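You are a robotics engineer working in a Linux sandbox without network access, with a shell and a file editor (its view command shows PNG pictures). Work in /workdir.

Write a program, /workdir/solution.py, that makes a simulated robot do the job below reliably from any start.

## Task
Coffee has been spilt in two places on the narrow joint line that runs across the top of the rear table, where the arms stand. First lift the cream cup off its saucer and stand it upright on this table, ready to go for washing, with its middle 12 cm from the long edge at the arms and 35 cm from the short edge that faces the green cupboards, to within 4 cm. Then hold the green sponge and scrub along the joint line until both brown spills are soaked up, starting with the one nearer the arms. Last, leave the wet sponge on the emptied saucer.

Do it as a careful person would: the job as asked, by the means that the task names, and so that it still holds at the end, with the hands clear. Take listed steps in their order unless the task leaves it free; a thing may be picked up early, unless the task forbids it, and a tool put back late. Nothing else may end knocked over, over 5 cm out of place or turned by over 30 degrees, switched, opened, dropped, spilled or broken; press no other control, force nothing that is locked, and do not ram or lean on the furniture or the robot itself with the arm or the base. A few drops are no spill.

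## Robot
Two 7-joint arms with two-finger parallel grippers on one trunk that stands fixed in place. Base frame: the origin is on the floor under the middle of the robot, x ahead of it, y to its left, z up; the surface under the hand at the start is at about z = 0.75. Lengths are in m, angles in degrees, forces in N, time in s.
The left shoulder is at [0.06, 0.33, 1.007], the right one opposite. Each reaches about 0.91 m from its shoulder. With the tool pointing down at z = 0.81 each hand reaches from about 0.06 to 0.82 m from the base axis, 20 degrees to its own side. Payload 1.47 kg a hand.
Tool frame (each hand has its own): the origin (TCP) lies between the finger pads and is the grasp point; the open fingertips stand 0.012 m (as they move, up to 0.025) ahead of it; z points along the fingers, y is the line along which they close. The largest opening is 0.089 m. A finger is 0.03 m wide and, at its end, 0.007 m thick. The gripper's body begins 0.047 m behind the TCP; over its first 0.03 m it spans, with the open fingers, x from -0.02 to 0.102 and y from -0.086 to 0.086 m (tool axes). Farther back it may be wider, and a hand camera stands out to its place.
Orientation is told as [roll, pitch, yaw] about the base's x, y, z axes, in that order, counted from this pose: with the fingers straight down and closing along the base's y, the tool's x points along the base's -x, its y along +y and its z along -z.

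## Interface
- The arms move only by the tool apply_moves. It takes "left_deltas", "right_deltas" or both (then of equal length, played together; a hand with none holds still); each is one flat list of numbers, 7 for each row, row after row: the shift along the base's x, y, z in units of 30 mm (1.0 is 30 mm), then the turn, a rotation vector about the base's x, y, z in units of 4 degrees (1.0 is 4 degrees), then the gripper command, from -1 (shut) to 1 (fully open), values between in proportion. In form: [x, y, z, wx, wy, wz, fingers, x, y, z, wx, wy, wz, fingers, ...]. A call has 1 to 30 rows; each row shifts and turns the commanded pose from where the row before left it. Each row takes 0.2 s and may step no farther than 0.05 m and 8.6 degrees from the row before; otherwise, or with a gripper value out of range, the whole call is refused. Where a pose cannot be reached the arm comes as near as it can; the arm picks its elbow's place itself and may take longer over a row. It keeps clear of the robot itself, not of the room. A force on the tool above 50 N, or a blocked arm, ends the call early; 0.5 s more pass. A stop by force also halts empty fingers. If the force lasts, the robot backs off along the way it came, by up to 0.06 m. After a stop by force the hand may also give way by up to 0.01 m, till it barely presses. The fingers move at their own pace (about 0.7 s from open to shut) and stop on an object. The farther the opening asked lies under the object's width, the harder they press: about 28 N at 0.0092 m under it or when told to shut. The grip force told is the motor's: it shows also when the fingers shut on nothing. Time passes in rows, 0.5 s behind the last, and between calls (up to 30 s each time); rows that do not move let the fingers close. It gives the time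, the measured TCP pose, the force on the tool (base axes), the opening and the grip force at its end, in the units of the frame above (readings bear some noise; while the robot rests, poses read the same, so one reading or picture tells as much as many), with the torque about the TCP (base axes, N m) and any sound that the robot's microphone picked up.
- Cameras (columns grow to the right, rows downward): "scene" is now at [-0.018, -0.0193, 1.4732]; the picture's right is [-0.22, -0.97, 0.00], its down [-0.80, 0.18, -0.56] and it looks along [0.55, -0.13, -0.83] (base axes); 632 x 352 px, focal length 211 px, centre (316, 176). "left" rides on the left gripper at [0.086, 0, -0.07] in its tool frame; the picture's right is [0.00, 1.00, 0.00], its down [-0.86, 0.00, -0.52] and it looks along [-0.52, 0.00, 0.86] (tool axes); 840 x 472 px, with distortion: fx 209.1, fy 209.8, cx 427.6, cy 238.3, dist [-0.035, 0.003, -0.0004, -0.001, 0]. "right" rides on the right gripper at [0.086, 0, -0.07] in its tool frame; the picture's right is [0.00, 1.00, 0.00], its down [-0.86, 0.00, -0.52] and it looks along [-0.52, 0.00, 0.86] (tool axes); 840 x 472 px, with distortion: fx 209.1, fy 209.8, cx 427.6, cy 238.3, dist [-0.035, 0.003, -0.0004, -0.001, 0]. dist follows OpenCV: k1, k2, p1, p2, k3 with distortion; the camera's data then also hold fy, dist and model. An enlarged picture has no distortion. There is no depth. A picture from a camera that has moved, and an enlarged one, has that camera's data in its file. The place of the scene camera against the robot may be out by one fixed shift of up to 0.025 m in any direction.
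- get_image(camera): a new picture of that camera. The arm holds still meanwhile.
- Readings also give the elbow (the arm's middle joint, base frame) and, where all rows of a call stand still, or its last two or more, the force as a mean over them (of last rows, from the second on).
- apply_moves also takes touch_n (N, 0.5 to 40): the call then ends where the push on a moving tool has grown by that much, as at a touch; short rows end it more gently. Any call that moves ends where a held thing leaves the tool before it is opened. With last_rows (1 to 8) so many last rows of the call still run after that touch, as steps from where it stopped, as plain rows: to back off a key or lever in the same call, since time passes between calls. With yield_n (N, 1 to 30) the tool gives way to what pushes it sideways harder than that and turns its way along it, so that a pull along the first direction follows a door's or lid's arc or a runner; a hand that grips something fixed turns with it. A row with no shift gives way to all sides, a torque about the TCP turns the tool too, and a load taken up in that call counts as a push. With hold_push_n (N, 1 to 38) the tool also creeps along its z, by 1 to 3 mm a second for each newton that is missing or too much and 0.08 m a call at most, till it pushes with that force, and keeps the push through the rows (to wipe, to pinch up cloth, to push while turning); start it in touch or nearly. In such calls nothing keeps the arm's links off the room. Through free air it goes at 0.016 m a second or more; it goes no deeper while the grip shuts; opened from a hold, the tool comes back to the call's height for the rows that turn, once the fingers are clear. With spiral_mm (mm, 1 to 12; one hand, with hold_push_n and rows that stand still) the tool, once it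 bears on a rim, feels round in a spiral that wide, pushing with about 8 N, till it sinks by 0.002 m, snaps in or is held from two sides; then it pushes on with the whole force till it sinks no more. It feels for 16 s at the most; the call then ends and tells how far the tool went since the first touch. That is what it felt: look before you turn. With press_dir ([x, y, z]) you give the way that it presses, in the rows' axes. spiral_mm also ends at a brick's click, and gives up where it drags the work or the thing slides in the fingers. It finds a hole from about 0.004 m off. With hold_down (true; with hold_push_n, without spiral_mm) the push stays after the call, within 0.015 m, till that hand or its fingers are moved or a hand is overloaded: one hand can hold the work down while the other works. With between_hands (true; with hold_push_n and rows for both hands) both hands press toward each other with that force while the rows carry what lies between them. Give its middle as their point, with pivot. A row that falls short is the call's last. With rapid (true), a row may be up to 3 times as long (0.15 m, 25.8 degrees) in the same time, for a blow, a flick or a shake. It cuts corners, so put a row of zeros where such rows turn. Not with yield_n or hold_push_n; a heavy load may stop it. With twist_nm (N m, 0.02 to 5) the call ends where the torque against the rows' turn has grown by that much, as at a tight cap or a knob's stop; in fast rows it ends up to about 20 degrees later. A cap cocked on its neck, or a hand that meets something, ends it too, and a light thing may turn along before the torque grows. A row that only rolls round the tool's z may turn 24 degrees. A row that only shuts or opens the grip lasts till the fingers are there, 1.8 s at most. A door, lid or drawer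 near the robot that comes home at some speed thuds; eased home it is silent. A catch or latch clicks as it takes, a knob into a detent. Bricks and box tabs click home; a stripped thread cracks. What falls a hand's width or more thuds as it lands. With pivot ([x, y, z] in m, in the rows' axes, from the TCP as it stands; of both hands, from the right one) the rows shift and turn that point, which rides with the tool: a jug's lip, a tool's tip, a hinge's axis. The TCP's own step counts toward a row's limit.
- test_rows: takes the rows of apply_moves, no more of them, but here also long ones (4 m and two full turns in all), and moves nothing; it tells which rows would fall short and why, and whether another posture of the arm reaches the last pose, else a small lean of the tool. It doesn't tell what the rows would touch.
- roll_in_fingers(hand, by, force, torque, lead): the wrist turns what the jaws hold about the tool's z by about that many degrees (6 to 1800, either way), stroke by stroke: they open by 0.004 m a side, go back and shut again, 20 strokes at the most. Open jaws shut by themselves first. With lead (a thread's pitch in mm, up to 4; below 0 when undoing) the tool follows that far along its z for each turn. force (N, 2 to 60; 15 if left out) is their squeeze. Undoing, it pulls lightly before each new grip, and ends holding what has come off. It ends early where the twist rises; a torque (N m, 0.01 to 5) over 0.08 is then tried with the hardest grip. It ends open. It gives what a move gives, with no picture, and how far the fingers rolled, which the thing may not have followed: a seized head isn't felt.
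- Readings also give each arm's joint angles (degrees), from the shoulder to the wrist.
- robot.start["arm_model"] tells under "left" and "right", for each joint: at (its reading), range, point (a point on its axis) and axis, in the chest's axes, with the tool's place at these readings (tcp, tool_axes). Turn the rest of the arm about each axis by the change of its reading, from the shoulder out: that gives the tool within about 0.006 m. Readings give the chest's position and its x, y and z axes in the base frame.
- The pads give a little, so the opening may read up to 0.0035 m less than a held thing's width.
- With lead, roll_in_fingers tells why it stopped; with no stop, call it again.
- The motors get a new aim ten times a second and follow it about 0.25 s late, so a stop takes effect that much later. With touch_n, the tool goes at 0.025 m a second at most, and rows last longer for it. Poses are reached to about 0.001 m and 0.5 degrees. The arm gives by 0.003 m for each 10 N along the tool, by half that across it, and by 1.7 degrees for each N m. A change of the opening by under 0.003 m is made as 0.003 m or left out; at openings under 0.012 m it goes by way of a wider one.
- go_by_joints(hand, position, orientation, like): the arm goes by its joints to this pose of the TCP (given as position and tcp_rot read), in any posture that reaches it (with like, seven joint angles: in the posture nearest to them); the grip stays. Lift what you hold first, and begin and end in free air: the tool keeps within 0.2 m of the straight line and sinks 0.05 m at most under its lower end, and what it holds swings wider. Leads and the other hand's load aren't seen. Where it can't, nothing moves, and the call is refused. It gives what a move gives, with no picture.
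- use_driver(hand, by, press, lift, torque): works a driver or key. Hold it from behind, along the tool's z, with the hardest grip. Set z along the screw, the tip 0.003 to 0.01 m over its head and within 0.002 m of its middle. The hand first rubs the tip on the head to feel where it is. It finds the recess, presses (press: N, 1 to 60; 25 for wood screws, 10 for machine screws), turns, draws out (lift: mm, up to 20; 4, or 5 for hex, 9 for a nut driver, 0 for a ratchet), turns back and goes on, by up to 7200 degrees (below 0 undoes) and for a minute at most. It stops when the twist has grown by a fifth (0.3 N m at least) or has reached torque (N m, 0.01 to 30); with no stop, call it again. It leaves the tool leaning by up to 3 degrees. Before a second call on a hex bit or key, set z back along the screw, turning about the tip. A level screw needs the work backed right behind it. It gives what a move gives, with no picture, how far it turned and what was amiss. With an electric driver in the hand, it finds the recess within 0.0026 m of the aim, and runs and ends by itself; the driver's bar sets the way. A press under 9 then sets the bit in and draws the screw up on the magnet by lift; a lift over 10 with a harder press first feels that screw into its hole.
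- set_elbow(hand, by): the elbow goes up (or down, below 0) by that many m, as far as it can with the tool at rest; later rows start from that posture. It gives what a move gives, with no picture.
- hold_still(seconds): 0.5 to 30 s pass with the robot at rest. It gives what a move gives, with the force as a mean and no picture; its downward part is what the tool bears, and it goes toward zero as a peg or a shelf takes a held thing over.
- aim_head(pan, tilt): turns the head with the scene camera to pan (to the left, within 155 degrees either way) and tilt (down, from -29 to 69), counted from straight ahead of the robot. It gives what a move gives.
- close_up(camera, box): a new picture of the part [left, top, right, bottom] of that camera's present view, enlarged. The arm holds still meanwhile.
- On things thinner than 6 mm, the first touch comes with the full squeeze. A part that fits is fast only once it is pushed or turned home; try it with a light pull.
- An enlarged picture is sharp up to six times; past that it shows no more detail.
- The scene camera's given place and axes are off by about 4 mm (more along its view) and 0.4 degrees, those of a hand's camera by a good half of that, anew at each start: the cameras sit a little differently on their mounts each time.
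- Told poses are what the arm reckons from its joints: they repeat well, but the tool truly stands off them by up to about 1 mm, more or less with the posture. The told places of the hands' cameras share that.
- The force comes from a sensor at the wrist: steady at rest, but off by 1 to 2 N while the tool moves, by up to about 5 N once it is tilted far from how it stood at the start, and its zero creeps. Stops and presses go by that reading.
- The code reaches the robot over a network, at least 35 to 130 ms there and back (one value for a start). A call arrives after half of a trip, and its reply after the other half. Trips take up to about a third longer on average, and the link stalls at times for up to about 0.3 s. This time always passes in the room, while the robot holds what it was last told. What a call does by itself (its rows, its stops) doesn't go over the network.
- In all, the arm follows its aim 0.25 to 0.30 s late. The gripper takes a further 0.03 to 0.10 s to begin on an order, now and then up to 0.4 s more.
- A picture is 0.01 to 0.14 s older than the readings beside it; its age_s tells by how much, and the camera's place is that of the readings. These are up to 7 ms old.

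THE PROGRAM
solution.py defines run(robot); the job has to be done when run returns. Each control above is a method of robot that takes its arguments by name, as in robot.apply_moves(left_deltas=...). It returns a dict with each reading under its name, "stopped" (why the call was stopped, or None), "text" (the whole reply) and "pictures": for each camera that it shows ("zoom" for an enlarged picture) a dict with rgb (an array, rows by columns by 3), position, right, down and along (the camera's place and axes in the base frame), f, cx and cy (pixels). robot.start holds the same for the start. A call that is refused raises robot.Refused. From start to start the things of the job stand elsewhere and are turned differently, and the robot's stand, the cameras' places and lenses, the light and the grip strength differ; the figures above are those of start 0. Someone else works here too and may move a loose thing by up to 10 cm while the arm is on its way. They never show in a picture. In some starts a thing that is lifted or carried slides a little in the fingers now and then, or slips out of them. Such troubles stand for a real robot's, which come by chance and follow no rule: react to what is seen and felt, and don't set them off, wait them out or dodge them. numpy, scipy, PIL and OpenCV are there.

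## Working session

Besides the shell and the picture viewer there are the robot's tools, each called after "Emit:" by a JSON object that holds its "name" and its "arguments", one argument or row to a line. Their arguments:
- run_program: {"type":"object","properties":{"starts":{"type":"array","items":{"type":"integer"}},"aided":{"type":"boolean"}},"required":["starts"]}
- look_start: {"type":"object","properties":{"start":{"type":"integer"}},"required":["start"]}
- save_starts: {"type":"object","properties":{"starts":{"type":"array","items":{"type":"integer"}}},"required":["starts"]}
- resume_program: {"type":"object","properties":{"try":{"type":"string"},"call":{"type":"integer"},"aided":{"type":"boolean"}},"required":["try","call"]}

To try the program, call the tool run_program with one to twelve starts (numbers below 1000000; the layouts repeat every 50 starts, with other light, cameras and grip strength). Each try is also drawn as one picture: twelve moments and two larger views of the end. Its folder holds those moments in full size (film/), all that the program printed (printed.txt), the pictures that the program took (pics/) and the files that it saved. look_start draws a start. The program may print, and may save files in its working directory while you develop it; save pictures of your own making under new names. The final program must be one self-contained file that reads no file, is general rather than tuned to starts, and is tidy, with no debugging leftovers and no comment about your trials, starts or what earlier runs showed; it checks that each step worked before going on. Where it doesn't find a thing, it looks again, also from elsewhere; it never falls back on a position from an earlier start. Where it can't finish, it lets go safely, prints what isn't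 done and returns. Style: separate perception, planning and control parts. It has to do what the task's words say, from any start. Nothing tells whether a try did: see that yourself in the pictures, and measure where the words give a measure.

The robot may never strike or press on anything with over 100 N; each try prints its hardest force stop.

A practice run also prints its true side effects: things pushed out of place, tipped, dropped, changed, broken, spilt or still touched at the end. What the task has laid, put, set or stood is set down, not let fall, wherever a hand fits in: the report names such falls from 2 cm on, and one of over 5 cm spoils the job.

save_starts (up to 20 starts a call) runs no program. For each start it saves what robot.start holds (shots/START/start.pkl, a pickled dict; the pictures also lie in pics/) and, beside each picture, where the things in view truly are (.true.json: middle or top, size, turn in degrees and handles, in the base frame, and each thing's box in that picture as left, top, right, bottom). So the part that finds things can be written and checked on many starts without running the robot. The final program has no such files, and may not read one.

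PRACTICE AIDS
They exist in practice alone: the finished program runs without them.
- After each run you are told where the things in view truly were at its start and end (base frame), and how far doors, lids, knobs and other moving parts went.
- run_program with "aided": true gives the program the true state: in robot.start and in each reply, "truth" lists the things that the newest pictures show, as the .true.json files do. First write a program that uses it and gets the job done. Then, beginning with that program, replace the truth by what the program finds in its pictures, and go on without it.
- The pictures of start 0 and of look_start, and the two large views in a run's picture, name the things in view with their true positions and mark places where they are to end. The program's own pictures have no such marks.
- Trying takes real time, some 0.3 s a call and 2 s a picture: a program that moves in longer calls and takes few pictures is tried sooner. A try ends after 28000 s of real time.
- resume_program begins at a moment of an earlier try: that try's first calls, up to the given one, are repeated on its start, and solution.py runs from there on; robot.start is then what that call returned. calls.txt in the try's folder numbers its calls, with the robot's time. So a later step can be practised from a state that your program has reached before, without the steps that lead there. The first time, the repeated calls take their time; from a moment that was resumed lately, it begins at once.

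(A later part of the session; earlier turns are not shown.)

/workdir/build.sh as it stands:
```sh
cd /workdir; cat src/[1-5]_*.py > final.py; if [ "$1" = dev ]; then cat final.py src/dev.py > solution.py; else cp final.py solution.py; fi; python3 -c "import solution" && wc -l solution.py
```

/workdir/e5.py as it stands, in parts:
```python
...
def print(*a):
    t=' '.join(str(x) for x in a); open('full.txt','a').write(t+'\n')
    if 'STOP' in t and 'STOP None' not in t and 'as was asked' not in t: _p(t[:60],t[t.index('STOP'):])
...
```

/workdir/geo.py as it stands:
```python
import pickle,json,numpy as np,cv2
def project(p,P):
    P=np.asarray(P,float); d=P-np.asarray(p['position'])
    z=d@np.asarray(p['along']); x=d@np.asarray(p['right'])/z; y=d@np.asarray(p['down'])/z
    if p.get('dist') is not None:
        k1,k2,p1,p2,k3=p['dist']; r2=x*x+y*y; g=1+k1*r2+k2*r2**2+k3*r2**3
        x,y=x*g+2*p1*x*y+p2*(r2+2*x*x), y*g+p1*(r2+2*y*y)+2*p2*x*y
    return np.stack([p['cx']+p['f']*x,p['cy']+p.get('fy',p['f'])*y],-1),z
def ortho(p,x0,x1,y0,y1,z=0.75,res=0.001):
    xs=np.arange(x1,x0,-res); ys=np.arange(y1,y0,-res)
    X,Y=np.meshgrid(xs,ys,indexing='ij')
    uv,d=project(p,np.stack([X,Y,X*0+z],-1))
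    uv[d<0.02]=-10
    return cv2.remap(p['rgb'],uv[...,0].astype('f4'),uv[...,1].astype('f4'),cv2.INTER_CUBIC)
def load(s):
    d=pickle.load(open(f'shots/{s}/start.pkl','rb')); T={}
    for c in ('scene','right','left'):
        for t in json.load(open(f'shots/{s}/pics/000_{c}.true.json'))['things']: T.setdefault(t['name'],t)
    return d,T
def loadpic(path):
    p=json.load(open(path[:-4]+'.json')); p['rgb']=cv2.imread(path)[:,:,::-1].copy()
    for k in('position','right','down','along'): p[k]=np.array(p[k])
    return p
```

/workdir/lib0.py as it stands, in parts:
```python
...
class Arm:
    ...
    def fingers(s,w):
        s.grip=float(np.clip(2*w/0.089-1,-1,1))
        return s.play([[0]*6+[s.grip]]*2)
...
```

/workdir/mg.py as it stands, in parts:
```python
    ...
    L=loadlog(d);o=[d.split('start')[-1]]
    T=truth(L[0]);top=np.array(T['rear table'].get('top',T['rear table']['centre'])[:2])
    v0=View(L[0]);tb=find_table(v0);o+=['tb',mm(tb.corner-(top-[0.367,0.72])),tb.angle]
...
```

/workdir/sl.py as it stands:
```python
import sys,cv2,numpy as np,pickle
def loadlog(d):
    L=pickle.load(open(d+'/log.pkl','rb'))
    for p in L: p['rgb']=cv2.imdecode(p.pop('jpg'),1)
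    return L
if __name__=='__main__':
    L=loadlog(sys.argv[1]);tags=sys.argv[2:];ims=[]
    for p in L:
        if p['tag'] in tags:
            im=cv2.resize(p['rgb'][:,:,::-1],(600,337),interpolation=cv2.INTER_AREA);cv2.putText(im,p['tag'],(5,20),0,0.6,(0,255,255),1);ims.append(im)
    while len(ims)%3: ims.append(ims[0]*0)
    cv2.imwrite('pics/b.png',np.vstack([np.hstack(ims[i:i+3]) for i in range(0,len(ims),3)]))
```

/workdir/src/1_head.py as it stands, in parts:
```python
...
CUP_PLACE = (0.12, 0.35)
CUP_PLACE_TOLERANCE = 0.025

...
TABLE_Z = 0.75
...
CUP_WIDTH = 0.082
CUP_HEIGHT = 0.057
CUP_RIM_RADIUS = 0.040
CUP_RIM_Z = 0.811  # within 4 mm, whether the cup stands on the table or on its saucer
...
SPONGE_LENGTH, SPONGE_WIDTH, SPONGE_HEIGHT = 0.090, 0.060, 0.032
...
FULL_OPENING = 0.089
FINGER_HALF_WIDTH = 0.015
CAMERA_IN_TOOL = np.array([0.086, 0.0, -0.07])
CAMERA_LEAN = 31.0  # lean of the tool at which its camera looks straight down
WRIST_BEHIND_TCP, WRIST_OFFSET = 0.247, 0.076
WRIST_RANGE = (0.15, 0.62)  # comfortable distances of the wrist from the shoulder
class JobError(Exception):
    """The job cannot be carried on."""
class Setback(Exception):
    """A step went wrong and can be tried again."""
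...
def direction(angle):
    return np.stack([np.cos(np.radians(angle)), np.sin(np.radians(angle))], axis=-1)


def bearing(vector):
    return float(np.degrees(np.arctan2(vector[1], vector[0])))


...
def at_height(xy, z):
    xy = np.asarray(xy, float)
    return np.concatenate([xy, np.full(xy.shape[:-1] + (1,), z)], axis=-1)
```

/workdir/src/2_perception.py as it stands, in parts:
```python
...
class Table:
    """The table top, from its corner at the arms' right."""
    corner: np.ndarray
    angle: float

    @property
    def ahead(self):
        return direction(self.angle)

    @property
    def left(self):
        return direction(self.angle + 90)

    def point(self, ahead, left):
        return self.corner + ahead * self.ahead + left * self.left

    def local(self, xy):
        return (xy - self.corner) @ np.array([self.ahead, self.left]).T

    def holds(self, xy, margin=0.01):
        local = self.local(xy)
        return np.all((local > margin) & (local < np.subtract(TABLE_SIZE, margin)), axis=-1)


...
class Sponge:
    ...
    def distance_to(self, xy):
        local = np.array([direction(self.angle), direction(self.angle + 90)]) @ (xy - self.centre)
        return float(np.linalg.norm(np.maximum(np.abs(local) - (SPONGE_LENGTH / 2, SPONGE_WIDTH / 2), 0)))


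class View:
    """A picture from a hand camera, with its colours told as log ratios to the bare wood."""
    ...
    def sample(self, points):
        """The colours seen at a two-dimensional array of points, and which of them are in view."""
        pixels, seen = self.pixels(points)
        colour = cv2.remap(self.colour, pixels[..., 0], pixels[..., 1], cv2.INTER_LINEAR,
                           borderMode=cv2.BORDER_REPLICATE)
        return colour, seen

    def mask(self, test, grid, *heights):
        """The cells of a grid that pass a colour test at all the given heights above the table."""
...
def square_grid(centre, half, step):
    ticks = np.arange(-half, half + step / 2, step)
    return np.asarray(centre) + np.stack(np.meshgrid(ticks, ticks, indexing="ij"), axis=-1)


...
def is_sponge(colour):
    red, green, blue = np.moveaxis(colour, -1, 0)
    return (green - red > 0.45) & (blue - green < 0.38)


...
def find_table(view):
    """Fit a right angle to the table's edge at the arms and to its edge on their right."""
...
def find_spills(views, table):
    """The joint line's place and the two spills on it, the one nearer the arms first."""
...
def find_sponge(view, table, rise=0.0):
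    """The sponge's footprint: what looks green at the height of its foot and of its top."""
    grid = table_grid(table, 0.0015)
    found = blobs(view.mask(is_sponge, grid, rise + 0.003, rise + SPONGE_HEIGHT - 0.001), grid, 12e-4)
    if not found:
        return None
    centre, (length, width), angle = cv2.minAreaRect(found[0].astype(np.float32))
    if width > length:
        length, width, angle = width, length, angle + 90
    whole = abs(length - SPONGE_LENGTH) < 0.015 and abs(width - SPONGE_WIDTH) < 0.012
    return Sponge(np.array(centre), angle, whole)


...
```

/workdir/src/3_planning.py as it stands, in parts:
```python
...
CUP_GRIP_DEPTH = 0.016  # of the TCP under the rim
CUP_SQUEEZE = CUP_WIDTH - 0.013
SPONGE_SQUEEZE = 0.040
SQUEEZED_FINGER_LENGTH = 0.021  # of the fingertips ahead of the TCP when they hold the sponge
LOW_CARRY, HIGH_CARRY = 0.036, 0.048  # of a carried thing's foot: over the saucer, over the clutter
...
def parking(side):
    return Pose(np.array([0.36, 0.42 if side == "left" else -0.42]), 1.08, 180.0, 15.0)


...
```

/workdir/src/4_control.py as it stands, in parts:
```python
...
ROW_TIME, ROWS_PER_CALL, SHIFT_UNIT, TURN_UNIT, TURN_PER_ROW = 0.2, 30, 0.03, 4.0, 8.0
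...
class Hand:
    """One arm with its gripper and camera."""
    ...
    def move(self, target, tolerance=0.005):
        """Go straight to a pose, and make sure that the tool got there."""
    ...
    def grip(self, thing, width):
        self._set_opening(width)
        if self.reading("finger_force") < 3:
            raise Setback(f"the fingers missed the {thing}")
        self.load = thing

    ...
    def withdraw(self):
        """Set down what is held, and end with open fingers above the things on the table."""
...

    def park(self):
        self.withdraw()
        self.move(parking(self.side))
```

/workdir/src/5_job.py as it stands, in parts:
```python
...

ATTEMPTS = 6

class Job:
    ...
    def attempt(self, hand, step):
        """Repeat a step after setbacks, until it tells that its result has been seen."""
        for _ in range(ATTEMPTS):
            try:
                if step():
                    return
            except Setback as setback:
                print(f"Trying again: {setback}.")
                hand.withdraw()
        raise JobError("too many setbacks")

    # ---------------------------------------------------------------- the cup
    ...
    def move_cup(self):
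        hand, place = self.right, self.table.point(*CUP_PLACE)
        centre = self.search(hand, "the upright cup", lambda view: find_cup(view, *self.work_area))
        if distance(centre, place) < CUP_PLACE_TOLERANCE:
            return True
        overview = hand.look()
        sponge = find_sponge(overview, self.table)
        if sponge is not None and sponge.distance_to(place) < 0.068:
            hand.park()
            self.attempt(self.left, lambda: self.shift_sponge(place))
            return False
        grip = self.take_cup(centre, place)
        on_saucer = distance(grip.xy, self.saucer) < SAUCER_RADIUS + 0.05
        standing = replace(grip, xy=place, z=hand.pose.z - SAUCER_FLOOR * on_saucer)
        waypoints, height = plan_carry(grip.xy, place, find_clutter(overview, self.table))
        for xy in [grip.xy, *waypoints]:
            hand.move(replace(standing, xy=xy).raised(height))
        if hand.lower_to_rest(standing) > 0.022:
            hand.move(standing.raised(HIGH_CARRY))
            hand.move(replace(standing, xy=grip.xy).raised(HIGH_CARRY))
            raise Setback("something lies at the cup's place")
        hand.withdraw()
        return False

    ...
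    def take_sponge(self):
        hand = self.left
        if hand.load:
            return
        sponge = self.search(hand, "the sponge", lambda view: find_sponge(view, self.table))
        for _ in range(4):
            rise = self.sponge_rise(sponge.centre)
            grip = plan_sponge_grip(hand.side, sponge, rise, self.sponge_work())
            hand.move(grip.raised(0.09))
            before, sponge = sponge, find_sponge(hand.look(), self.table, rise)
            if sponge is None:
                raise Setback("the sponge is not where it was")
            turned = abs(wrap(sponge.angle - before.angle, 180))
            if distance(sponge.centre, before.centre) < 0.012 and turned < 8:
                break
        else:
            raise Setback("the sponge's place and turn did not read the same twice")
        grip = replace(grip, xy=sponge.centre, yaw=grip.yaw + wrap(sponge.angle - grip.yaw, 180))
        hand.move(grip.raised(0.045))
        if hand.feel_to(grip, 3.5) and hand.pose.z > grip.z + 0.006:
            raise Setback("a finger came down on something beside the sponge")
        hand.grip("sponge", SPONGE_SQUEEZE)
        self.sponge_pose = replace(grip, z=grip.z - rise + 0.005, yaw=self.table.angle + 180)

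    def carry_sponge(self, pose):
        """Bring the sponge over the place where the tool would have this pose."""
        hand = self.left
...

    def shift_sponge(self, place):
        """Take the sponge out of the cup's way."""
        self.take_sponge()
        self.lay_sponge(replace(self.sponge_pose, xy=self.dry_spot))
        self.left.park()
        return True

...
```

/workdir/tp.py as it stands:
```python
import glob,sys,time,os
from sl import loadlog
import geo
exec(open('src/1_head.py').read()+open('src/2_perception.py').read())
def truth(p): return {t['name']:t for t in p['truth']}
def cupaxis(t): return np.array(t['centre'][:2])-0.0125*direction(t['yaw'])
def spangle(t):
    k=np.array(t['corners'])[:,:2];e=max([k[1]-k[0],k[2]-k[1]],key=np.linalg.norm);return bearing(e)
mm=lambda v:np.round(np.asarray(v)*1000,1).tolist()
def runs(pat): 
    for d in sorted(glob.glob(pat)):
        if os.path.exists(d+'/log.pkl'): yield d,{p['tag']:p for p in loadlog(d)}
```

View /workdir/pics/b.png

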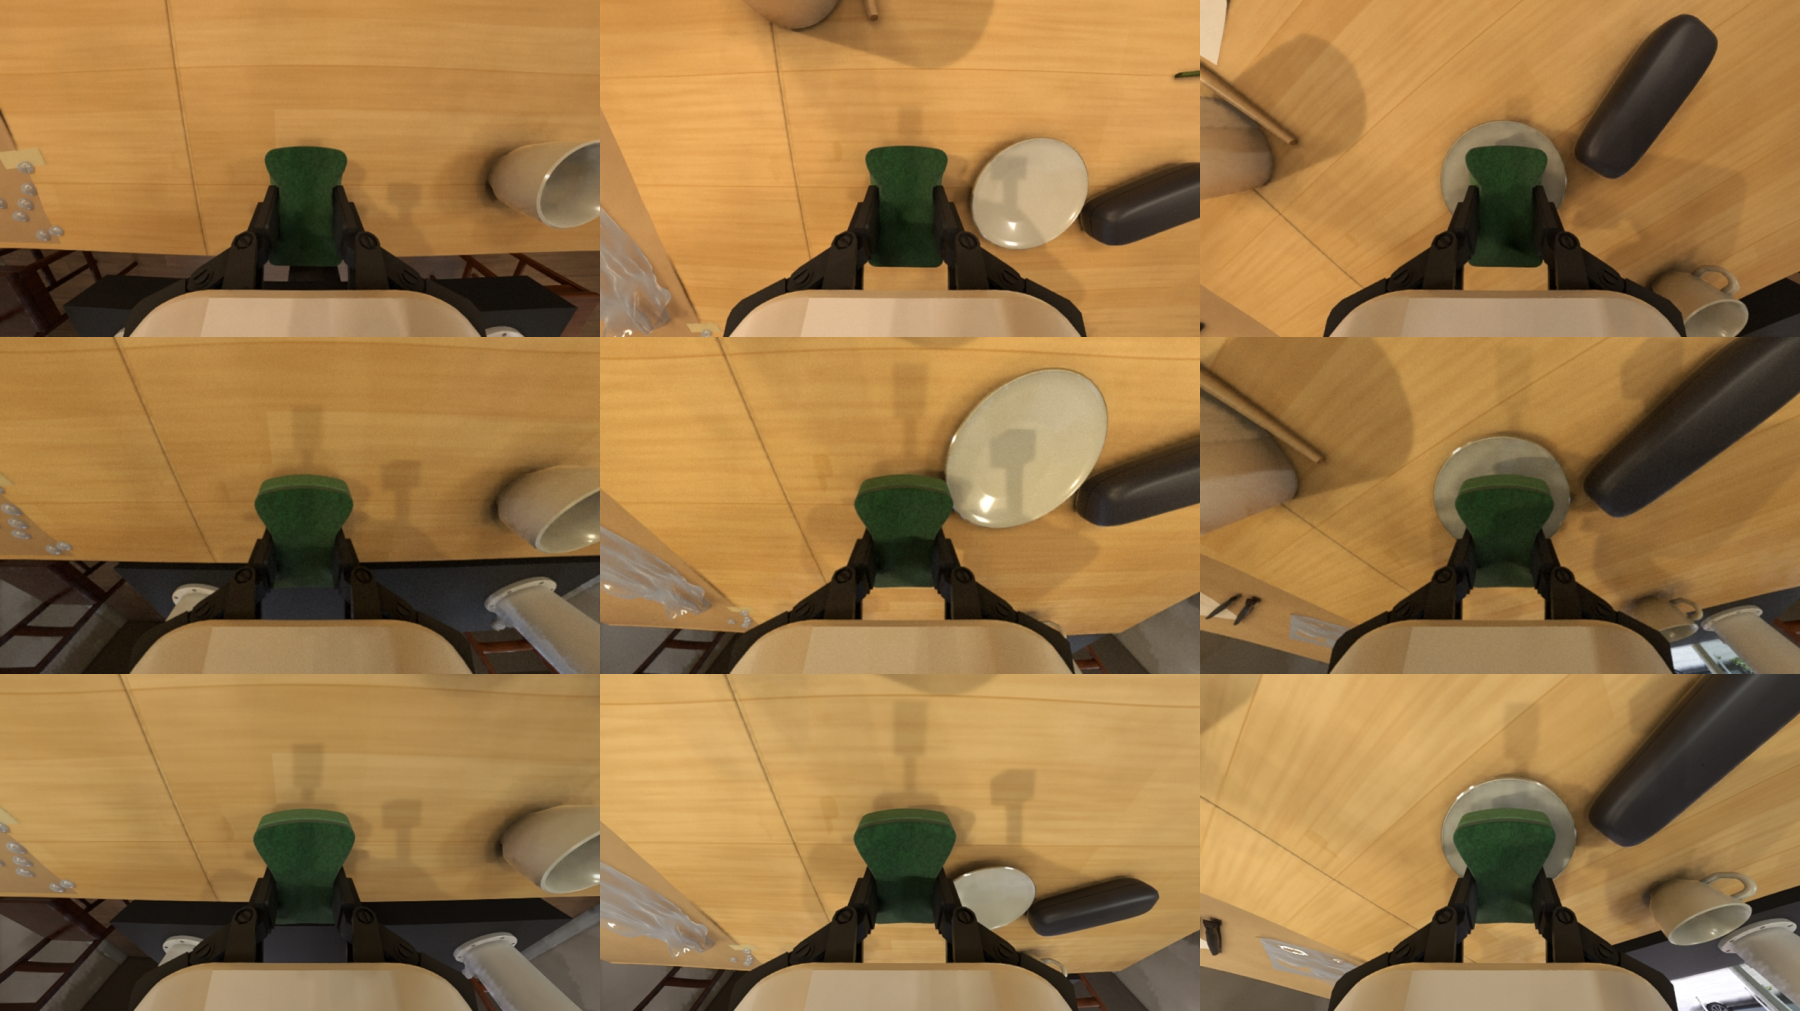

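```bash
cd /workdir && sed -i "s/T\['rear table'\].get('top',T\['rear table'\]\['centre'\])/T['rear table']['top']/" mg.py && python3 mg.py runs/010_* ; sed -n 22,27p runs/010_start56/calls.txt | cut -c1-250; python3 - <<'EOF'
from tp import *
p=loadlog('runs/010_start56')[0]
for t in p['truth']:
    if t['name'] in('coffee cup','sponge','saucer','glasses case','glasses case lid'): print(t)
EOF
```

```text
111 tb [-1.7, 4.1] 0.0 sau 0.70 4 cup 0.83 5 m 0.78 h3 m 0.75 h0 cup 0.90 4 sp 3 a-0 1 sp 2 a-0 1 S 0.81 3 S 0.76 2 cup 0.90 4
114 tb [1.3, 9.5] -0.25 sau 0.83 1 cup 0.76 3 m 0.75 h0 m 0.76 h0 cup 0.90 1 sp 3 a0 1 sp 3 a-0 1 S 0.76 4 S 0.77 3 cup 0.90 1
118 tb [0.1, 3.8] 0.0 sau 0.72 6 cup 0.82 3 m 0.78 h2 m 0.79 h0 cup 0.89 5 sp 4 a-0 1 sp 2 a0 1 S 0.79 1 S 0.78 2 cup 0.91 5
160 tb [0.6, -2.9] 0.0 sau 0.80 3 cup 0.77 5 m 0.77 h3 m 0.68 h-3 cup 0.90 1 sp 2 a1 1 sp 1 a1 1 S 0.78 2 S 0.78 1 cup 0.89 4
165 tb [3.0, 1.4] 0.0 sau 0.84 4 cup 0.83 4 m 0.80 h2 m 0.72 h-1 cup 0.90 4 sp 7 a-0 1 sp 1 a-0 1 S 0.78 4 S 0.81 4 cup 0.90 2
50 tb [-1.6, 6.6] -0.25 sau 0.76 7 cup 0.79 3 m 0.79 h3 m 0.67 h-3 cup 0.90 4 sp 4 a0 1 sp 1 a-1 1 S 0.78 4 S 0.81 3 cup 0.90 4
52 tb [1.1, 1.1] -0.25 sau 0.85 4 cup 0.82 2 m 0.77 h1 m 0.76 h-1 cup 0.90 1 sp 7 a-1 1 sp 3 a-1 1 S 0.72 6 S 0.73 4 cup 0.91 2
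53 tb [-1.6, 3.1] -0.5 sau 0.69 6 cup 0.82 4 m 0.77 h0 m 0.79 h-1 cup 0.92 4 sp 2 a-1 1 sp 1 a-1 1 S 0.83 2 S 0.80 1 cup 0.92 4
54 tb [1.1, -0.1] 0.0 sau 0.71 5 cup 0.82 2 m 0.76 h1 m 0.78 h0 cup 0.90 5 sp 11 a0 0 sp 1 a-0 1 S 0.79 4 S 0.75 3 cup 0.91 5
56 tb [-0.9, 5.5] -0.25 sau 0.70 6 cup 0.82 5 m 0.77 h0 m 0.79 h0 cup 0.84 3 m 0.79 h1 m 0.81 h1 cup 0.90 3 sp 3 a-0 1 sp 2 a-0 1 S 0.79 1 S 0.79 1 cup 0.91 3
58 tb [-1.3, -4.3] -0.25 sau 0.75 5 cup 0.77 8 m 0.77 h3 m 0.66 h-2 cup 0.90 2 sp 5 a0 1 sp 5 a1 1 S 0.71 1 S 0.77 2 cup 0.89 4
59 tb [2.4, 4.1] 0.25 sau 0.80 6 cup 0.77 10 m 0.79 h3 m 0.72 h-2 cup 0.87 6 sp 4 a0 1 sp 3 a0 1 S 0.78 2 S 0.78 0 cup 0.89 4
22 35.5 s apply_moves
23 38.6 s apply_moves
24 38.6 s get_image
25 38.9 s get_image
26 42.0 s apply_moves
27 42.0 s get_image
{'name': 'coffee cup', 'centre': [0.701, -0.032, 0.783], 'size': [0.108, 0.082, 0.057], 'yaw': -55.0, 'tilt': 0, 'foot_top_z': [0.755, 0.812]}
{'name': 'sponge', 'centre': [0.527, -0.075, 0.766], 'corners': [[0.485, -0.109, 0.753], [0.543, -0.126, 0.753], [0.569, -0.041, 0.767], [0.511, -0.023, 0.753]], 'top_z': 0.782}
{'name': 'saucer', 'centre': [0.694, -0.023, 0.76], 'size': [0.136, 0.133, 0.021], 'yaw': 90.0, 'tilt': 0, 'foot_top_z': [0.75, 0.771]}
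```

```bash
cd /workdir && cat > mg2.py <<'EOF'
import sys
from tp import *
for d in sys.argv[1:]:
    L=loadlog(d);o=[d.split('start')[-1]]
    tb=find_table(View(L[0]));n=0
    j,sp=find_spills([View(L[0]),View(L[2])],tb)
    o+=[ '%.0f'%(len(s)*2.25e-2) for s in sp]
    for p in L:
        if p['side']!='left' or not p['holding']: continue
        v=View(p,True);t=truth(p)
        if 'scrub' in p['tag']:
            m=sp[min(n,1)].mean(0);n+=1
            g=square_grid(m,0.05,0.0015);c,seen=v.sample(at_height(g,TABLE_Z));c=cv2.GaussianBlur(c,(0,0),0.8)
            r,gr,b=np.moveaxis(c,-1,0)
            # scale s at which all three tests pass
            s=np.minimum(np.minimum((r-gr)/0.14,(r-b)/0.25),-gr/0.35)*seen
            s=ndimage.grey_opening(s,footprint=ndimage.generate_binary_structure(2,1))
            o+=['| fp %.2f seen %.2f'%(np.sort(s.ravel())[-13],seen[np.linalg.norm(g-m,axis=-1)<0.045].mean())]
        v.holding=False
        head=p['R'][:2,0]/np.linalg.norm(p['R'][:2,0])
        g=square_grid(p['tcp'][:2],0.1,0.001);z=p['tcp'][2]-TABLE_Z
        pts=g[ndimage.binary_opening(v.mask(is_sponge,g,z-0.03,z-0.005))]
        o+=['front %.1f true %.1f'%(1000*((pts-p['tcp'][:2])@head).max(),1000*(t['sponge']['centre'][:2]-p['tcp'][:2])@head)]
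    print(*o)
EOF
python3 mg2.py runs/010_* runs/009_*
```

```text
111 36 42 | fp 0.23 seen 1.00 front 41.0 true -0.9 | fp 0.41 seen 1.00 front 40.0 true -0.8 front 40.8 true -0.5
114 35 37 | fp 0.31 seen 1.00 front 41.0 true 1.1 | fp 0.34 seen 1.00 front 41.0 true 2.1 front 42.0 true 1.8
118 37 41 | fp 0.36 seen 1.00 front 48.0 true -0.2 | fp 0.31 seen 1.00 front 48.1 true -0.4 front 49.2 true 0.6
160 35 40 | fp 0.35 seen 1.00 front 41.0 true 0.2 | fp 0.30 seen 1.00 front 42.0 true 1.2 front 42.6 true 1.4
165 41 45 | fp 0.33 seen 1.00 front 44.0 true 0.8 | fp 0.28 seen 1.00 front 44.0 true 1.0 front 45.4 true 1.0
50 42 47 | fp 0.34 seen 1.00 front 42.1 true 0.4 | fp 0.36 seen 1.00 front 42.0 true 0.2 front 42.6 true -0.2
52 37 40 | fp 0.33 seen 1.00 front 40.0 true -2.5 | fp 0.29 seen 1.00 front 40.0 true -2.2 front 40.5 true -1.9
53 37 40 | fp 0.33 seen 1.00 front 46.1 true -0.3 | fp 0.51 seen 1.00 front 46.1 true 0.0 front 47.7 true 1.0
54 37 47 | fp 0.31 seen 1.00 front 49.0 true 0.7 | fp 0.32 seen 1.00 front 50.0 true 0.8 front 50.6 true 0.6
56 34 37 | fp 0.38 seen 1.00 front 45.0 true 2.0 | fp 0.41 seen 1.00 front 45.0 true 2.8 front 46.2 true 3.0
58 40 45 | fp 0.25 seen 1.00 front 42.1 true 4.2 | fp 0.42 seen 1.00 front 42.0 true 5.1 front 42.5 true 5.7
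59 40 46 | fp 0.32 seen 1.00 front 44.0 true 2.1 | fp 0.31 seen 1.00 front 44.0 true 2.8 front 44.7 true 3.2
1 36 40 | fp 0.34 seen 1.00 front 42.0 true 3.8 | fp 0.28 seen 1.00 front 42.1 true 4.0 front 42.9 true 3.7
19 29 37 | fp 0.29 seen 1.00 front 43.1 true 3.8 | fp 0.35 seen 1.00 front 44.1 true 4.8 front 44.4 true 5.1
7 39 43 | fp 0.38 seen 1.00 front 39.1 true -1.2 | fp 0.33 seen 1.00 front 40.1 true -0.5 front 40.6 true -1.2
```

```bash
cd /workdir && cp -r src src_v1 && python3 - <<'EOF'
import re
def sub(f,a,b,n=1):
    s=open(f).read();assert s.count(a)>=1,(f,a);assert n!=1 or s.count(a)==1,(f,a,s.count(a));open(f,'w').write(s.replace(a,b))
H,P,L,C,J=['src/'+x for x in('1_head.py','2_perception.py','3_planning.py','4_control.py','5_job.py')]
sub(H,'CUP_PLACE_TOLERANCE = 0.025','CUP_PLACE_TOLERANCE = 0.02')
sub(H,'CUP_HEIGHT = 0.057\n','')
sub(H,'CAMERA_IN_TOOL = np.array([0.086, 0.0, -0.07])\nCAMERA_LEAN = 31.0  # lean of the tool at which its camera looks straight down\n','')
sub(P,'    angle: float\n    whole: bool\n','    angle: float\n')
sub(P,'''    if width > length:
        length, width, angle = width, length, angle + 90
    whole = abs(length - SPONGE_LENGTH) < 0.015 and abs(width - SPONGE_WIDTH) < 0.012
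    return Sponge(np.array(centre), angle, whole)
''','''    return Sponge(np.array(centre), angle if length >= width else angle + 90)


def find_overhang(view, foot, heading):
    """How far the held sponge reaches along a heading from the point under the fingers."""
    reach = np.arange(0.0, 0.11, 0.001)
    colour, _ = view.sample(foot + at_height(reach[None, :, None] * direction(heading), 0.0))
    return float(reach[ndimage.binary_opening(is_sponge(colour[0]))].max(initial=0.0))
''')
sub(C,'''    def park(self):
        self.withdraw()
        self.move(parking(self.side))
''','''    def park(self):
        self.withdraw()
        self.move(parking(self.side))

    def start_afresh(self):
        """Park with the elbow up, so that repeated steps do not wind the arm into a poor posture."""
        self.park()
        self.readings.update(self.robot.set_elbow(hand=self.side, by=0.2))
''')
sub(J,'''        for _ in range(ATTEMPTS):
            try:
                if step():
                    return
            except Setback as setback:
                print(f"Trying again: {setback}.")
                hand.withdraw()
        raise JobError("too many setbacks")
''','''        upset = False
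        for _ in range(ATTEMPTS):
            try:
                if upset:
                    hand.start_afresh()
                upset = False
                if step():
                    return
            except Setback as setback:
                print(f"Setback: {setback}.")
                upset = True
        raise JobError(f"no success in {ATTEMPTS} attempts")
''')
sub(J,'sponge.distance_to(place) < 0.068','sponge.distance_to(place) < CUP_ELBOW_ROOM')
sub(J,'self.attempt(self.left, lambda: self.shift_sponge(place))','self.attempt(self.left, self.shift_sponge)')
sub(J,'def shift_sponge(self, place):','def shift_sponge(self):')
sub(J,'''        hand.grip("sponge", SPONGE_SQUEEZE)
''','''        hand.grip("sponge", SPONGE_SQUEEZE)
        overhang = find_overhang(hand.look(), at_height(grip.xy, TABLE_Z + rise), grip.yaw + 180)
        if abs(overhang - SPONGE_LENGTH / 2) > 0.016:
            raise Setback("the fingers are not at the sponge's middle")
''')
sub(J,'ATTEMPTS = 6','ATTEMPTS = 7')
sub(L,'CUP_SQUEEZE = CUP_WIDTH - 0.013\n','CUP_SQUEEZE = CUP_WIDTH - 0.013\nCUP_ELBOW_ROOM = 0.078  # what the fingers need around the cup\'s middle\n')
for f in (L,J): sub(f,'CUP_ELBOW_ROOM','CUP_CLEARANCE')
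EOF
cat > src/fault.py <<'EOF'


# ---- fault injection (development only)
_FAULTS=@@FAULTS@@
_run2=run
def run(robot):
    T={t['name']:t for t in robot.start['truth']}
    key=[k for k in _FAULTS if abs(k[0]-T['saucer']['centre'][0])<0.0021 and abs(k[1]-T['sponge']['centre'][0])<0.0021]
    todo=list(_FAULTS[key[0]]) if key else []
    print('faults',todo)
    seen={}
    def chain(): return '/'.join(x.function for x in _ins.stack()[2:9][::-1] if x.function!='<lambda>')
    look0,play0=Hand.look,Hand._play
    def due(kind,who):
        for f in todo:
            if f[0]==kind and f[1] in who:
                seen[f]=seen.get(f,0)+1
                if seen[f]==f[2]: return f
    def look(s):
        v=look0(s);f=due('shift',chain())
        if f: v.position=v.position+[f[3],f[4],0]
        return v
    def play(s,steps,**o):
        f=s.load and len(steps)>4 and due('drop',chain())
        if f:
            k=max(1,int(len(steps)*f[3]));k=min(k,26)
            g=2*s.opening/FULL_OPENING-1
            rows=[[*(a/SHIFT_UNIT),*(b/TURN_UNIT),g] for a,b in steps[:k]]
            rows+=[[*(a/SHIFT_UNIT),*(b/TURN_UNIT),1] for a,b in steps[k:k+2]]+[[0]*6+[1]]*2
            s.readings.update(s.robot.apply_moves(**{s.side+'_deltas':np.ravel(rows).tolist()}))
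            s.opening=FULL_OPENING;lost,s.load=s.load,None
            raise Setback(f'INJECTED drop of the {lost}')
        return play0(s,steps,**o)
    Hand.look,Hand._play=look,play
    _run2(robot)
EOF
cat > bf.py <<'EOF'
import sys,json,glob,subprocess
def keyof(n):
    for f in glob.glob(f'shots/{n%50}/pics/*.true.json')+glob.glob(f'shots/{n%50}/*.true.json'):
        d=json.load(open(f));d=d if isinstance(d,list) else d.get('things',d)
        T={t['name']:t for t in d}
        if 'saucer' in T and 'sponge' in T: return (T['saucer']['centre'][0],T['sponge']['centre'][0])
    raise KeyError(n)
def build(F):
    subprocess.run(['sh','build.sh','dev'])
    s=open('src/fault.py').read().replace('@@FAULTS@@',repr({keyof(n):v for n,v in F.items()}))
    open('solution.py','a').write(s)
EOF
python3 - <<'EOF'
from bf import *
print([keyof(n) for n in range(20)])
build({
 0:[('drop','move_cup/move',1,0.25),('drop','scrub_once/carry_sponge/move',1,0.5)],
 2:[('drop','move_cup/move',1,0.5),('drop','wipe',2,0.5)],
 3:[('drop','move_cup/move',1,0.12),('drop','put_sponge_on_saucer/carry_sponge/move',1,0.6)],
 4:[('drop','move_cup/move',1,0.75),('drop','put_sponge_on_saucer/carry_sponge/move',1,0.8)],
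 5:[('shift','measure_cup',2,0.006,0.006),('shift','take_sponge/search',1,0.07,-0.06),('shift','search/look',2,0.06,0.07)],
 6:[('drop','move_cup/move',1,0.3),('drop','scrub_once/carry_sponge/move',3,0.5)],
 8:[('shift','move_cup/search',1,0.07,0.07),('shift','take_sponge/search',1,0.0,0.025),('shift','take_sponge/look',1,0.0,0.025)],
 9:[('drop','move_cup/move',1,0.35),('shift','take_sponge/search',1,0.025,0.0),('shift','take_sponge/look',1,0.025,0.0)],
})
EOF
python3 -c "import solution"; python3 - <<'EOF'
from tp import *
for d in glob.glob('runs/010*'):
    L=[p for p in loadlog(d) if p['side']=='left' and p['holding']];p=L[0]
    print(round(find_overhang(View(p,True),p['tcp']-[0,0,0.034],bearing(p['R'][:2,0])),3),end=' ')
EOF
```

```text
951 solution.py
[(0.547, 0.441), (0.513, 0.353), (0.508, 0.316), (0.686, 0.501), (0.691, 0.592), (0.672, 0.291), (0.694, 0.527), (0.51, 0.378), (0.591, 0.283), (0.562, 0.398), (0.559, 0.417), (0.647, 0.464), (0.591, 0.549), (0.559, 0.411), (0.535, 0.304), (0.526, 0.331), (0.583, 0.373), (0.535, 0.377), (0.691, 0.378), (0.587, 0.484)]
0.038 0.049 0.04 0.045 0.043 0.04 0.039 0.039 0.042 0.04 0.042 0.047 
```

```bash
cd /workdir && sed -i 's/_ins.stack()\[2:9\]/_ins.stack()[1:9]/' src/fault.py solution.py && python3 -c "import solution"
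```

```text
(no output)
```

Emit:
{"name": "run_program", "arguments": {
  "starts": [0,2,3,4,5,6,8,9],
  "aided": true
}}

```text
start 0: the program ran to its end; ended at 105 s after 79 calls; force stops 0; side effects: cup tipped; coffee cup was let fall 3 cm into its place; picture: runs/011_start0/film.png
truly, at the start (base frame, m): coffee cup middle [0.554, -0.083, 0.783], turned -55.0 degrees; rear table top [0.557, 0.15, 0.75], turned 90.0 degrees; sponge middle [0.441, 0.185, 0.766]; saucer middle [0.547, -0.073, 0.76], turned 90.0 degrees; glasses case lid middle [0.538, -0.228, 0.779], turned to -0.0 degrees (shut 0.0, open 95.0); glasses case middle [0.538, -0.228, 0.759], turned 114.0 degrees
truly, at the end (base frame, m): coffee cup middle [0.42, -0.187, 0.78], turned -64.0 degrees; rear table top [0.557, 0.15, 0.75], turned 90.0 degrees; sponge middle [0.441, 0.185, 0.766]; saucer middle [0.547, -0.073, 0.76], turned 90.0 degrees; plastic wrapping film middle [0.458, 0.53, 0.754], its own corners [[0.62, 0.476, 0.758], [0.542, 0.679, 0.754], [0.304, 0.574, 0.762], [0.375, 0.421, 0.782]], 90% lying open; glasses case lid middle [0.538, -0.228, 0.779], turned to -0.0 degrees (shut 0.0, open 95.0); glasses case middle [0.538, -0.228, 0.759], turned 114.0 degrees
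truly, parts that move: glasses case lid turns from 0 (shut) to 95 (open) degrees: -0 at the start, -0 to -0 on the way, -0 at the end; small easel prop leg turns from 0 (shut) to 39 (open) degrees: 38.9 at the start, 38.9 to 38.9 on the way, 38.9 at the end
faults [('drop', 'move_cup/move', 1, 0.25), ('drop', 'scrub_once/carry_sponge/move', 1, 0.5)]
Setback: INJECTED drop of the cup.
Setback: the cup is not where it was.
Setback: the cup is not where it was.
Setback: the cup is not where it was.
Setback: the cup is not where it was.
Setback: the cup is not where it was.
Setback: the cup is not where it was.
Stopped: no success in 7 attempts. Not done: standing the cup at its place; soaking up the near spill; soaking up the far spill; leaving the sponge on the saucer; making sure that the cup is still at its place.

start 2: the program ran to its end; ended at 106 s after 78 calls; force stops 0; side effects: cup tipped; picture: runs/011_start2/film.png
truly, at the start (base frame, m): coffee cup middle [0.515, -0.033, 0.783], turned -55.0 degrees; rear table top [0.557, 0.2, 0.75], turned 90.0 degrees; sponge middle [0.316, -0.028, 0.766]; saucer middle [0.508, -0.023, 0.76], turned 90.0 degrees; glasses case lid middle [0.499, -0.178, 0.779], turned to -0.0 degrees (shut 0.0, open 95.0); glasses case middle [0.499, -0.178, 0.759], turned 114.0 degrees; kitchen roll middle [0.819, 0.189, 0.862], turned 90.0 degrees; glass pebble middle [0.225, 0.435, 0.753], turned -110.0 degrees
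truly, at the end (base frame, m): coffee cup middle [0.511, -0.034, 0.787], turned -62.0 degrees; rear table top [0.557, 0.2, 0.75], turned 90.0 degrees; sponge middle [0.316, -0.028, 0.766]; saucer middle [0.508, -0.023, 0.76], turned 90.0 degrees; plastic wrapping film middle [0.458, 0.58, 0.754], its own corners [[0.619, 0.526, 0.758], [0.542, 0.73, 0.754], [0.304, 0.624, 0.762], [0.375, 0.471, 0.782]], 90% lying open; glasses case lid middle [0.499, -0.178, 0.779], turned to -0.0 degrees (shut 0.0, open 95.0); glasses case middle [0.499, -0.178, 0.759], turned 114.0 degrees
truly, parts that move: glasses case lid turns from 0 (shut) to 95 (open) degrees: -0 at the start, -0 to -0 on the way, -0 at the end
faults [('drop', 'move_cup/move', 1, 0.5), ('drop', 'wipe', 2, 0.5)]
Setback: INJECTED drop of the cup.
Setback: the cup is not where it was.
Setback: the cup is not where it was.
Setback: the cup is not where it was.
Setback: the cup is not where it was.
Setback: the cup is not where it was.
Setback: the cup is not where it was.
Stopped: no success in 7 attempts. Not done: standing the cup at its place; soaking up the near spill; soaking up the far spill; leaving the sponge on the saucer; making sure that the cup is still at its place.

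start 3: the program ran to its end; ended at 192 s after 109 calls; force stops 0; side effects: none; picture: runs/011_start3/film.png
truly, at the start (base frame, m): coffee cup middle [0.693, -0.082, 0.783], turned -55.0 degrees; rear table top [0.607, 0.15, 0.75], turned 90.0 degrees; sponge middle [0.501, 0.17, 0.766]; saucer middle [0.686, -0.073, 0.76], turned 90.0 degrees; glasses case lid middle [0.678, -0.228, 0.779], turned to -0.0 degrees (shut 0.0, open 95.0); glasses case middle [0.678, -0.228, 0.759], turned 114.0 degrees
truly, at the end (base frame, m): coffee cup middle [0.368, -0.23, 0.778], turned -63.0 degrees; rear table top [0.607, 0.15, 0.75], turned 90.0 degrees; sponge middle [0.69, -0.072, 0.778]; saucer middle [0.686, -0.073, 0.76], turned 90.0 degrees; plastic wrapping film middle [0.508, 0.53, 0.754], its own corners [[0.669, 0.476, 0.758], [0.592, 0.68, 0.754], [0.354, 0.574, 0.762], [0.425, 0.421, 0.782]], 90% lying open
truly, parts that move: glasses case lid turns from 0 (shut) to 95 (open) degrees: -0 at the start, -0 to -0 on the way, -0 at the end; small easel prop leg turns from 0 (shut) to 39 (open) degrees: 38.9 at the start, 38.9 to 38.9 on the way, 38.9 at the end
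faults [('drop', 'move_cup/move', 1, 0.12), ('drop', 'put_sponge_on_saucer/carry_sponge/move', 1, 0.6)]
Setback: INJECTED drop of the cup.
Setback: INJECTED drop of the sponge.
Done: the cup is at its place, both spills are soaked up and the sponge is on the saucer.

start 4: the program ran to its end; ended at 218 s after 126 calls; force stops 0; side effects: none; picture: runs/011_start4/film.png
truly, at the start (base frame, m): coffee cup middle [0.698, -0.121, 0.783], turned -55.0 degrees; rear table top [0.657, 0.15, 0.75], turned 90.0 degrees; sponge middle [0.592, 0.031, 0.766]; saucer middle [0.691, -0.112, 0.76], turned 90.0 degrees; glasses case lid middle [0.683, -0.267, 0.779], turned to -0.0 degrees (shut 0.0, open 95.0); glasses case middle [0.683, -0.267, 0.759], turned 114.0 degrees
truly, at the end (base frame, m): coffee cup middle [0.418, -0.223, 0.778], turned -55.0 degrees; rear table top [0.657, 0.15, 0.75], turned 90.0 degrees; sponge middle [0.693, -0.111, 0.778]; saucer middle [0.692, -0.111, 0.76], turned 90.0 degrees; plastic wrapping film middle [0.558, 0.53, 0.754], its own corners [[0.719, 0.476, 0.758], [0.642, 0.68, 0.754], [0.404, 0.574, 0.762], [0.475, 0.421, 0.782]], 90% lying open
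truly, parts that move: glasses case lid turns from 0 (shut) to 95 (open) degrees: -0 at the start, -0 to -0 on the way, -0 at the end; small easel prop leg turns from 0 (shut) to 39 (open) degrees: 38.9 at the start, 38.9 to 38.9 on the way, 38.9 at the end
faults [('drop', 'move_cup/move', 1, 0.75), ('drop', 'put_sponge_on_saucer/carry_sponge/move', 1, 0.8)]
Setback: INJECTED drop of the cup.
Setback: the cup slipped out of the fingers.
Setback: INJECTED drop of the sponge.
Done: the cup is at its place, both spills are soaked up and the sponge is on the saucer.

start 5: the program ran to its end; ended at 160 s after 82 calls; force stops 0; side effects: none; picture: runs/011_start5/film.png
truly, at the start (base frame, m): coffee cup middle [0.679, -0.032, 0.783], turned -55.0 degrees; rear table top [0.607, 0.2, 0.75], turned 90.0 degrees; sponge middle [0.291, 0.099, 0.766]; saucer middle [0.672, -0.023, 0.76], turned 90.0 degrees; glasses case lid middle [0.664, -0.178, 0.779], turned to -0.0 degrees (shut 0.0, open 95.0); glasses case middle [0.664, -0.178, 0.759], turned 114.0 degrees
truly, at the end (base frame, m): coffee cup middle [0.37, -0.178, 0.778], turned -55.0 degrees; rear table top [0.607, 0.2, 0.75], turned 90.0 degrees; sponge middle [0.673, -0.025, 0.778]; saucer middle [0.672, -0.023, 0.76], turned 90.0 degrees; plastic wrapping film middle [0.508, 0.58, 0.754], its own corners [[0.669, 0.526, 0.758], [0.592, 0.73, 0.754], [0.354, 0.624, 0.762], [0.425, 0.471, 0.782]], 90% lying open
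truly, parts that move: glasses case lid turns from 0 (shut) to 95 (open) degrees: -0 at the start, -0 to -0 on the way, -0 at the end; small easel prop leg turns from 0 (shut) to 39 (open) degrees: 38.9 at the start, 38.9 to 38.9 on the way, 38.9 at the end
faults [('shift', 'measure_cup', 2, 0.006, 0.006), ('shift', 'take_sponge/search', 1, 0.07, -0.06), ('shift', 'search/look', 2, 0.06, 0.07)]
Done: the cup is at its place, both spills are soaked up and the sponge is on the saucer.

start 6: the program ran to its end; ended at 193 s after 105 calls; force stops 0; side effects: none; picture: runs/011_start6/film.png
truly, at the start (base frame, m): coffee cup middle [0.701, -0.032, 0.783], turned -55.0 degrees; rear table top [0.607, 0.2, 0.75], turned 90.0 degrees; sponge middle [0.527, -0.075, 0.766]; saucer middle [0.694, -0.023, 0.76], turned 90.0 degrees; glasses case lid middle [0.685, -0.178, 0.779], turned to -0.0 degrees (shut 0.0, open 95.0); glasses case middle [0.685, -0.178, 0.759], turned 114.0 degrees; glass pebble middle [0.275, 0.435, 0.753], turned -110.0 degrees; glass pebble middle [0.267, 0.46, 0.753], turned -30.0 degrees
truly, at the end (base frame, m): coffee cup middle [0.366, -0.176, 0.778], turned -52.0 degrees; rear table top [0.607, 0.2, 0.75], turned 90.0 degrees; sponge middle [0.698, -0.024, 0.778]; saucer middle [0.694, -0.023, 0.76], turned 90.0 degrees; plastic wrapping film middle [0.508, 0.58, 0.754], its own corners [[0.669, 0.526, 0.758], [0.592, 0.73, 0.754], [0.354, 0.624, 0.762], [0.425, 0.471, 0.782]], 90% lying open
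truly, parts that move: glasses case lid turns from 0 (shut) to 95 (open) degrees: -0 at the start, -0 to -0 on the way, -0 at the end; small easel prop leg turns from 0 (shut) to 39 (open) degrees: 38.9 at the start, 38.9 to 38.9 on the way, 38.9 at the end
faults [('drop', 'move_cup/move', 1, 0.3), ('drop', 'scrub_once/carry_sponge/move', 3, 0.5)]
Setback: INJECTED drop of the cup.
Setback: INJECTED drop of the sponge.
Done: the cup is at its place, both spills are soaked up and the sponge is on the saucer.

start 8: the program ran to its end; ended at 116 s after 85 calls; force stops 0; side effects: cup tipped; picture: runs/011_start8/film.png
truly, at the start (base frame, m): coffee cup middle [0.598, -0.061, 0.783], turned -55.0 degrees; rear table top [0.557, 0.25, 0.75], turned 90.0 degrees; sponge middle [0.283, 0.131, 0.766]; saucer middle [0.591, -0.051, 0.76], turned 90.0 degrees; glasses case lid middle [0.583, -0.205, 0.779], turned to -0.0 degrees (shut 0.0, open 95.0); glasses case middle [0.583, -0.205, 0.759], turned 114.0 degrees; glass pebble middle [0.289, 0.499, 0.753], turned 130.0 degrees; kitchen roll middle [0.819, 0.238, 0.862], turned 90.0 degrees; glass pebble middle [0.248, 0.531, 0.753], turned -150.0 degrees; plastic wrapping film middle [0.458, 0.63, 0.754], its own corners [[0.62, 0.576, 0.758], [0.542, 0.779, 0.754], [0.304, 0.674, 0.762], [0.375, 0.521, 0.782]], 90% lying open
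truly, at the end (base frame, m): coffee cup middle [0.498, -0.12, 0.78], turned -67.0 degrees; rear table top [0.557, 0.25, 0.75], turned 90.0 degrees; sponge middle [0.283, 0.131, 0.766]; saucer middle [0.591, -0.051, 0.76], turned 90.0 degrees; plastic wrapping film middle [0.458, 0.63, 0.754], its own corners [[0.62, 0.576, 0.758], [0.542, 0.779, 0.754], [0.304, 0.674, 0.762], [0.375, 0.521, 0.782]], 90% lying open; glasses case lid middle [0.583, -0.205, 0.779], turned to -0.0 degrees (shut 0.0, open 95.0); glasses case middle [0.583, -0.205, 0.759], turned 114.0 degrees
truly, parts that move: glasses case lid turns from 0 (shut) to 95 (open) degrees: -0 at the start, -0 to -0 on the way, -0 at the end; small easel prop leg turns from 0 (shut) to 39 (open) degrees: 38.9 at the start, 38.9 to 38.9 on the way, 38.9 at the end
faults [('shift', 'move_cup/search', 1, 0.07, 0.07), ('shift', 'take_sponge/search', 1, 0.0, 0.025), ('shift', 'take_sponge/look', 1, 0.0, 0.025)]
Setback: the cup slipped out of the fingers.
Setback: the cup is not where it was.
Setback: the cup is not where it was.
Setback: the cup is not where it was.
Setback: the cup is not where it was.
Setback: the cup is not where it was.
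Setback: the cup is not where it was.
Stopped: no success in 7 attempts. Not done: standing the cup at its place; soaking up the near spill; soaking up the far spill; leaving the sponge on the saucer; making sure that the cup is still at its place.

start 9: the program ran to its end; ended at 141 s after 107 calls; force stops 0; side effects: cup tipped; coffee cup was let fall 3 cm into its place; picture: runs/011_start9/film.png
truly, at the start (base frame, m): coffee cup middle [0.569, -0.033, 0.783], turned -55.0 degrees; rear table top [0.607, 0.2, 0.75], turned 90.0 degrees; sponge middle [0.398, 0.015, 0.766]; saucer middle [0.562, -0.023, 0.76], turned 90.0 degrees; glasses case lid middle [0.554, -0.178, 0.779], turned to -0.0 degrees (shut 0.0, open 95.0); glasses case middle [0.554, -0.178, 0.759], turned 114.0 degrees
truly, at the end (base frame, m): coffee cup middle [0.458, -0.13, 0.778], turned -57.0 degrees; rear table top [0.607, 0.2, 0.75], turned 90.0 degrees; sponge middle [0.398, 0.015, 0.766]; saucer middle [0.562, -0.023, 0.76], turned 90.0 degrees; plastic wrapping film middle [0.508, 0.58, 0.754], its own corners [[0.669, 0.526, 0.758], [0.592, 0.73, 0.754], [0.354, 0.624, 0.762], [0.425, 0.471, 0.782]], 90% lying open; glasses case lid middle [0.554, -0.178, 0.779], turned to -0.0 degrees (shut 0.0, open 95.0); glasses case middle [0.554, -0.178, 0.759], turned 114.0 degrees
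truly, parts that move: glasses case lid turns from 0 (shut) to 95 (open) degrees: -0 at the start, -0 to -0 on the way, -0 at the end
faults [('drop', 'move_cup/move', 1, 0.35), ('shift', 'take_sponge/search', 1, 0.025, 0.0), ('shift', 'take_sponge/look', 1, 0.025, 0.0)]
Setback: INJECTED drop of the cup.
Setback: the cup is not where it was.
Setback: the cup is not where it was.
Setback: the cup is not where it was.
Setback: the cup is not where it was.
Setback: the cup is not where it was.
Setback: the cup is not where it was.
Stopped: no success in 7 attempts. Not done: standing the cup at its place; soaking up the near spill; soaking up the far spill; leaving the sponge on the saucer; making sure that the cup is still at its place.
```

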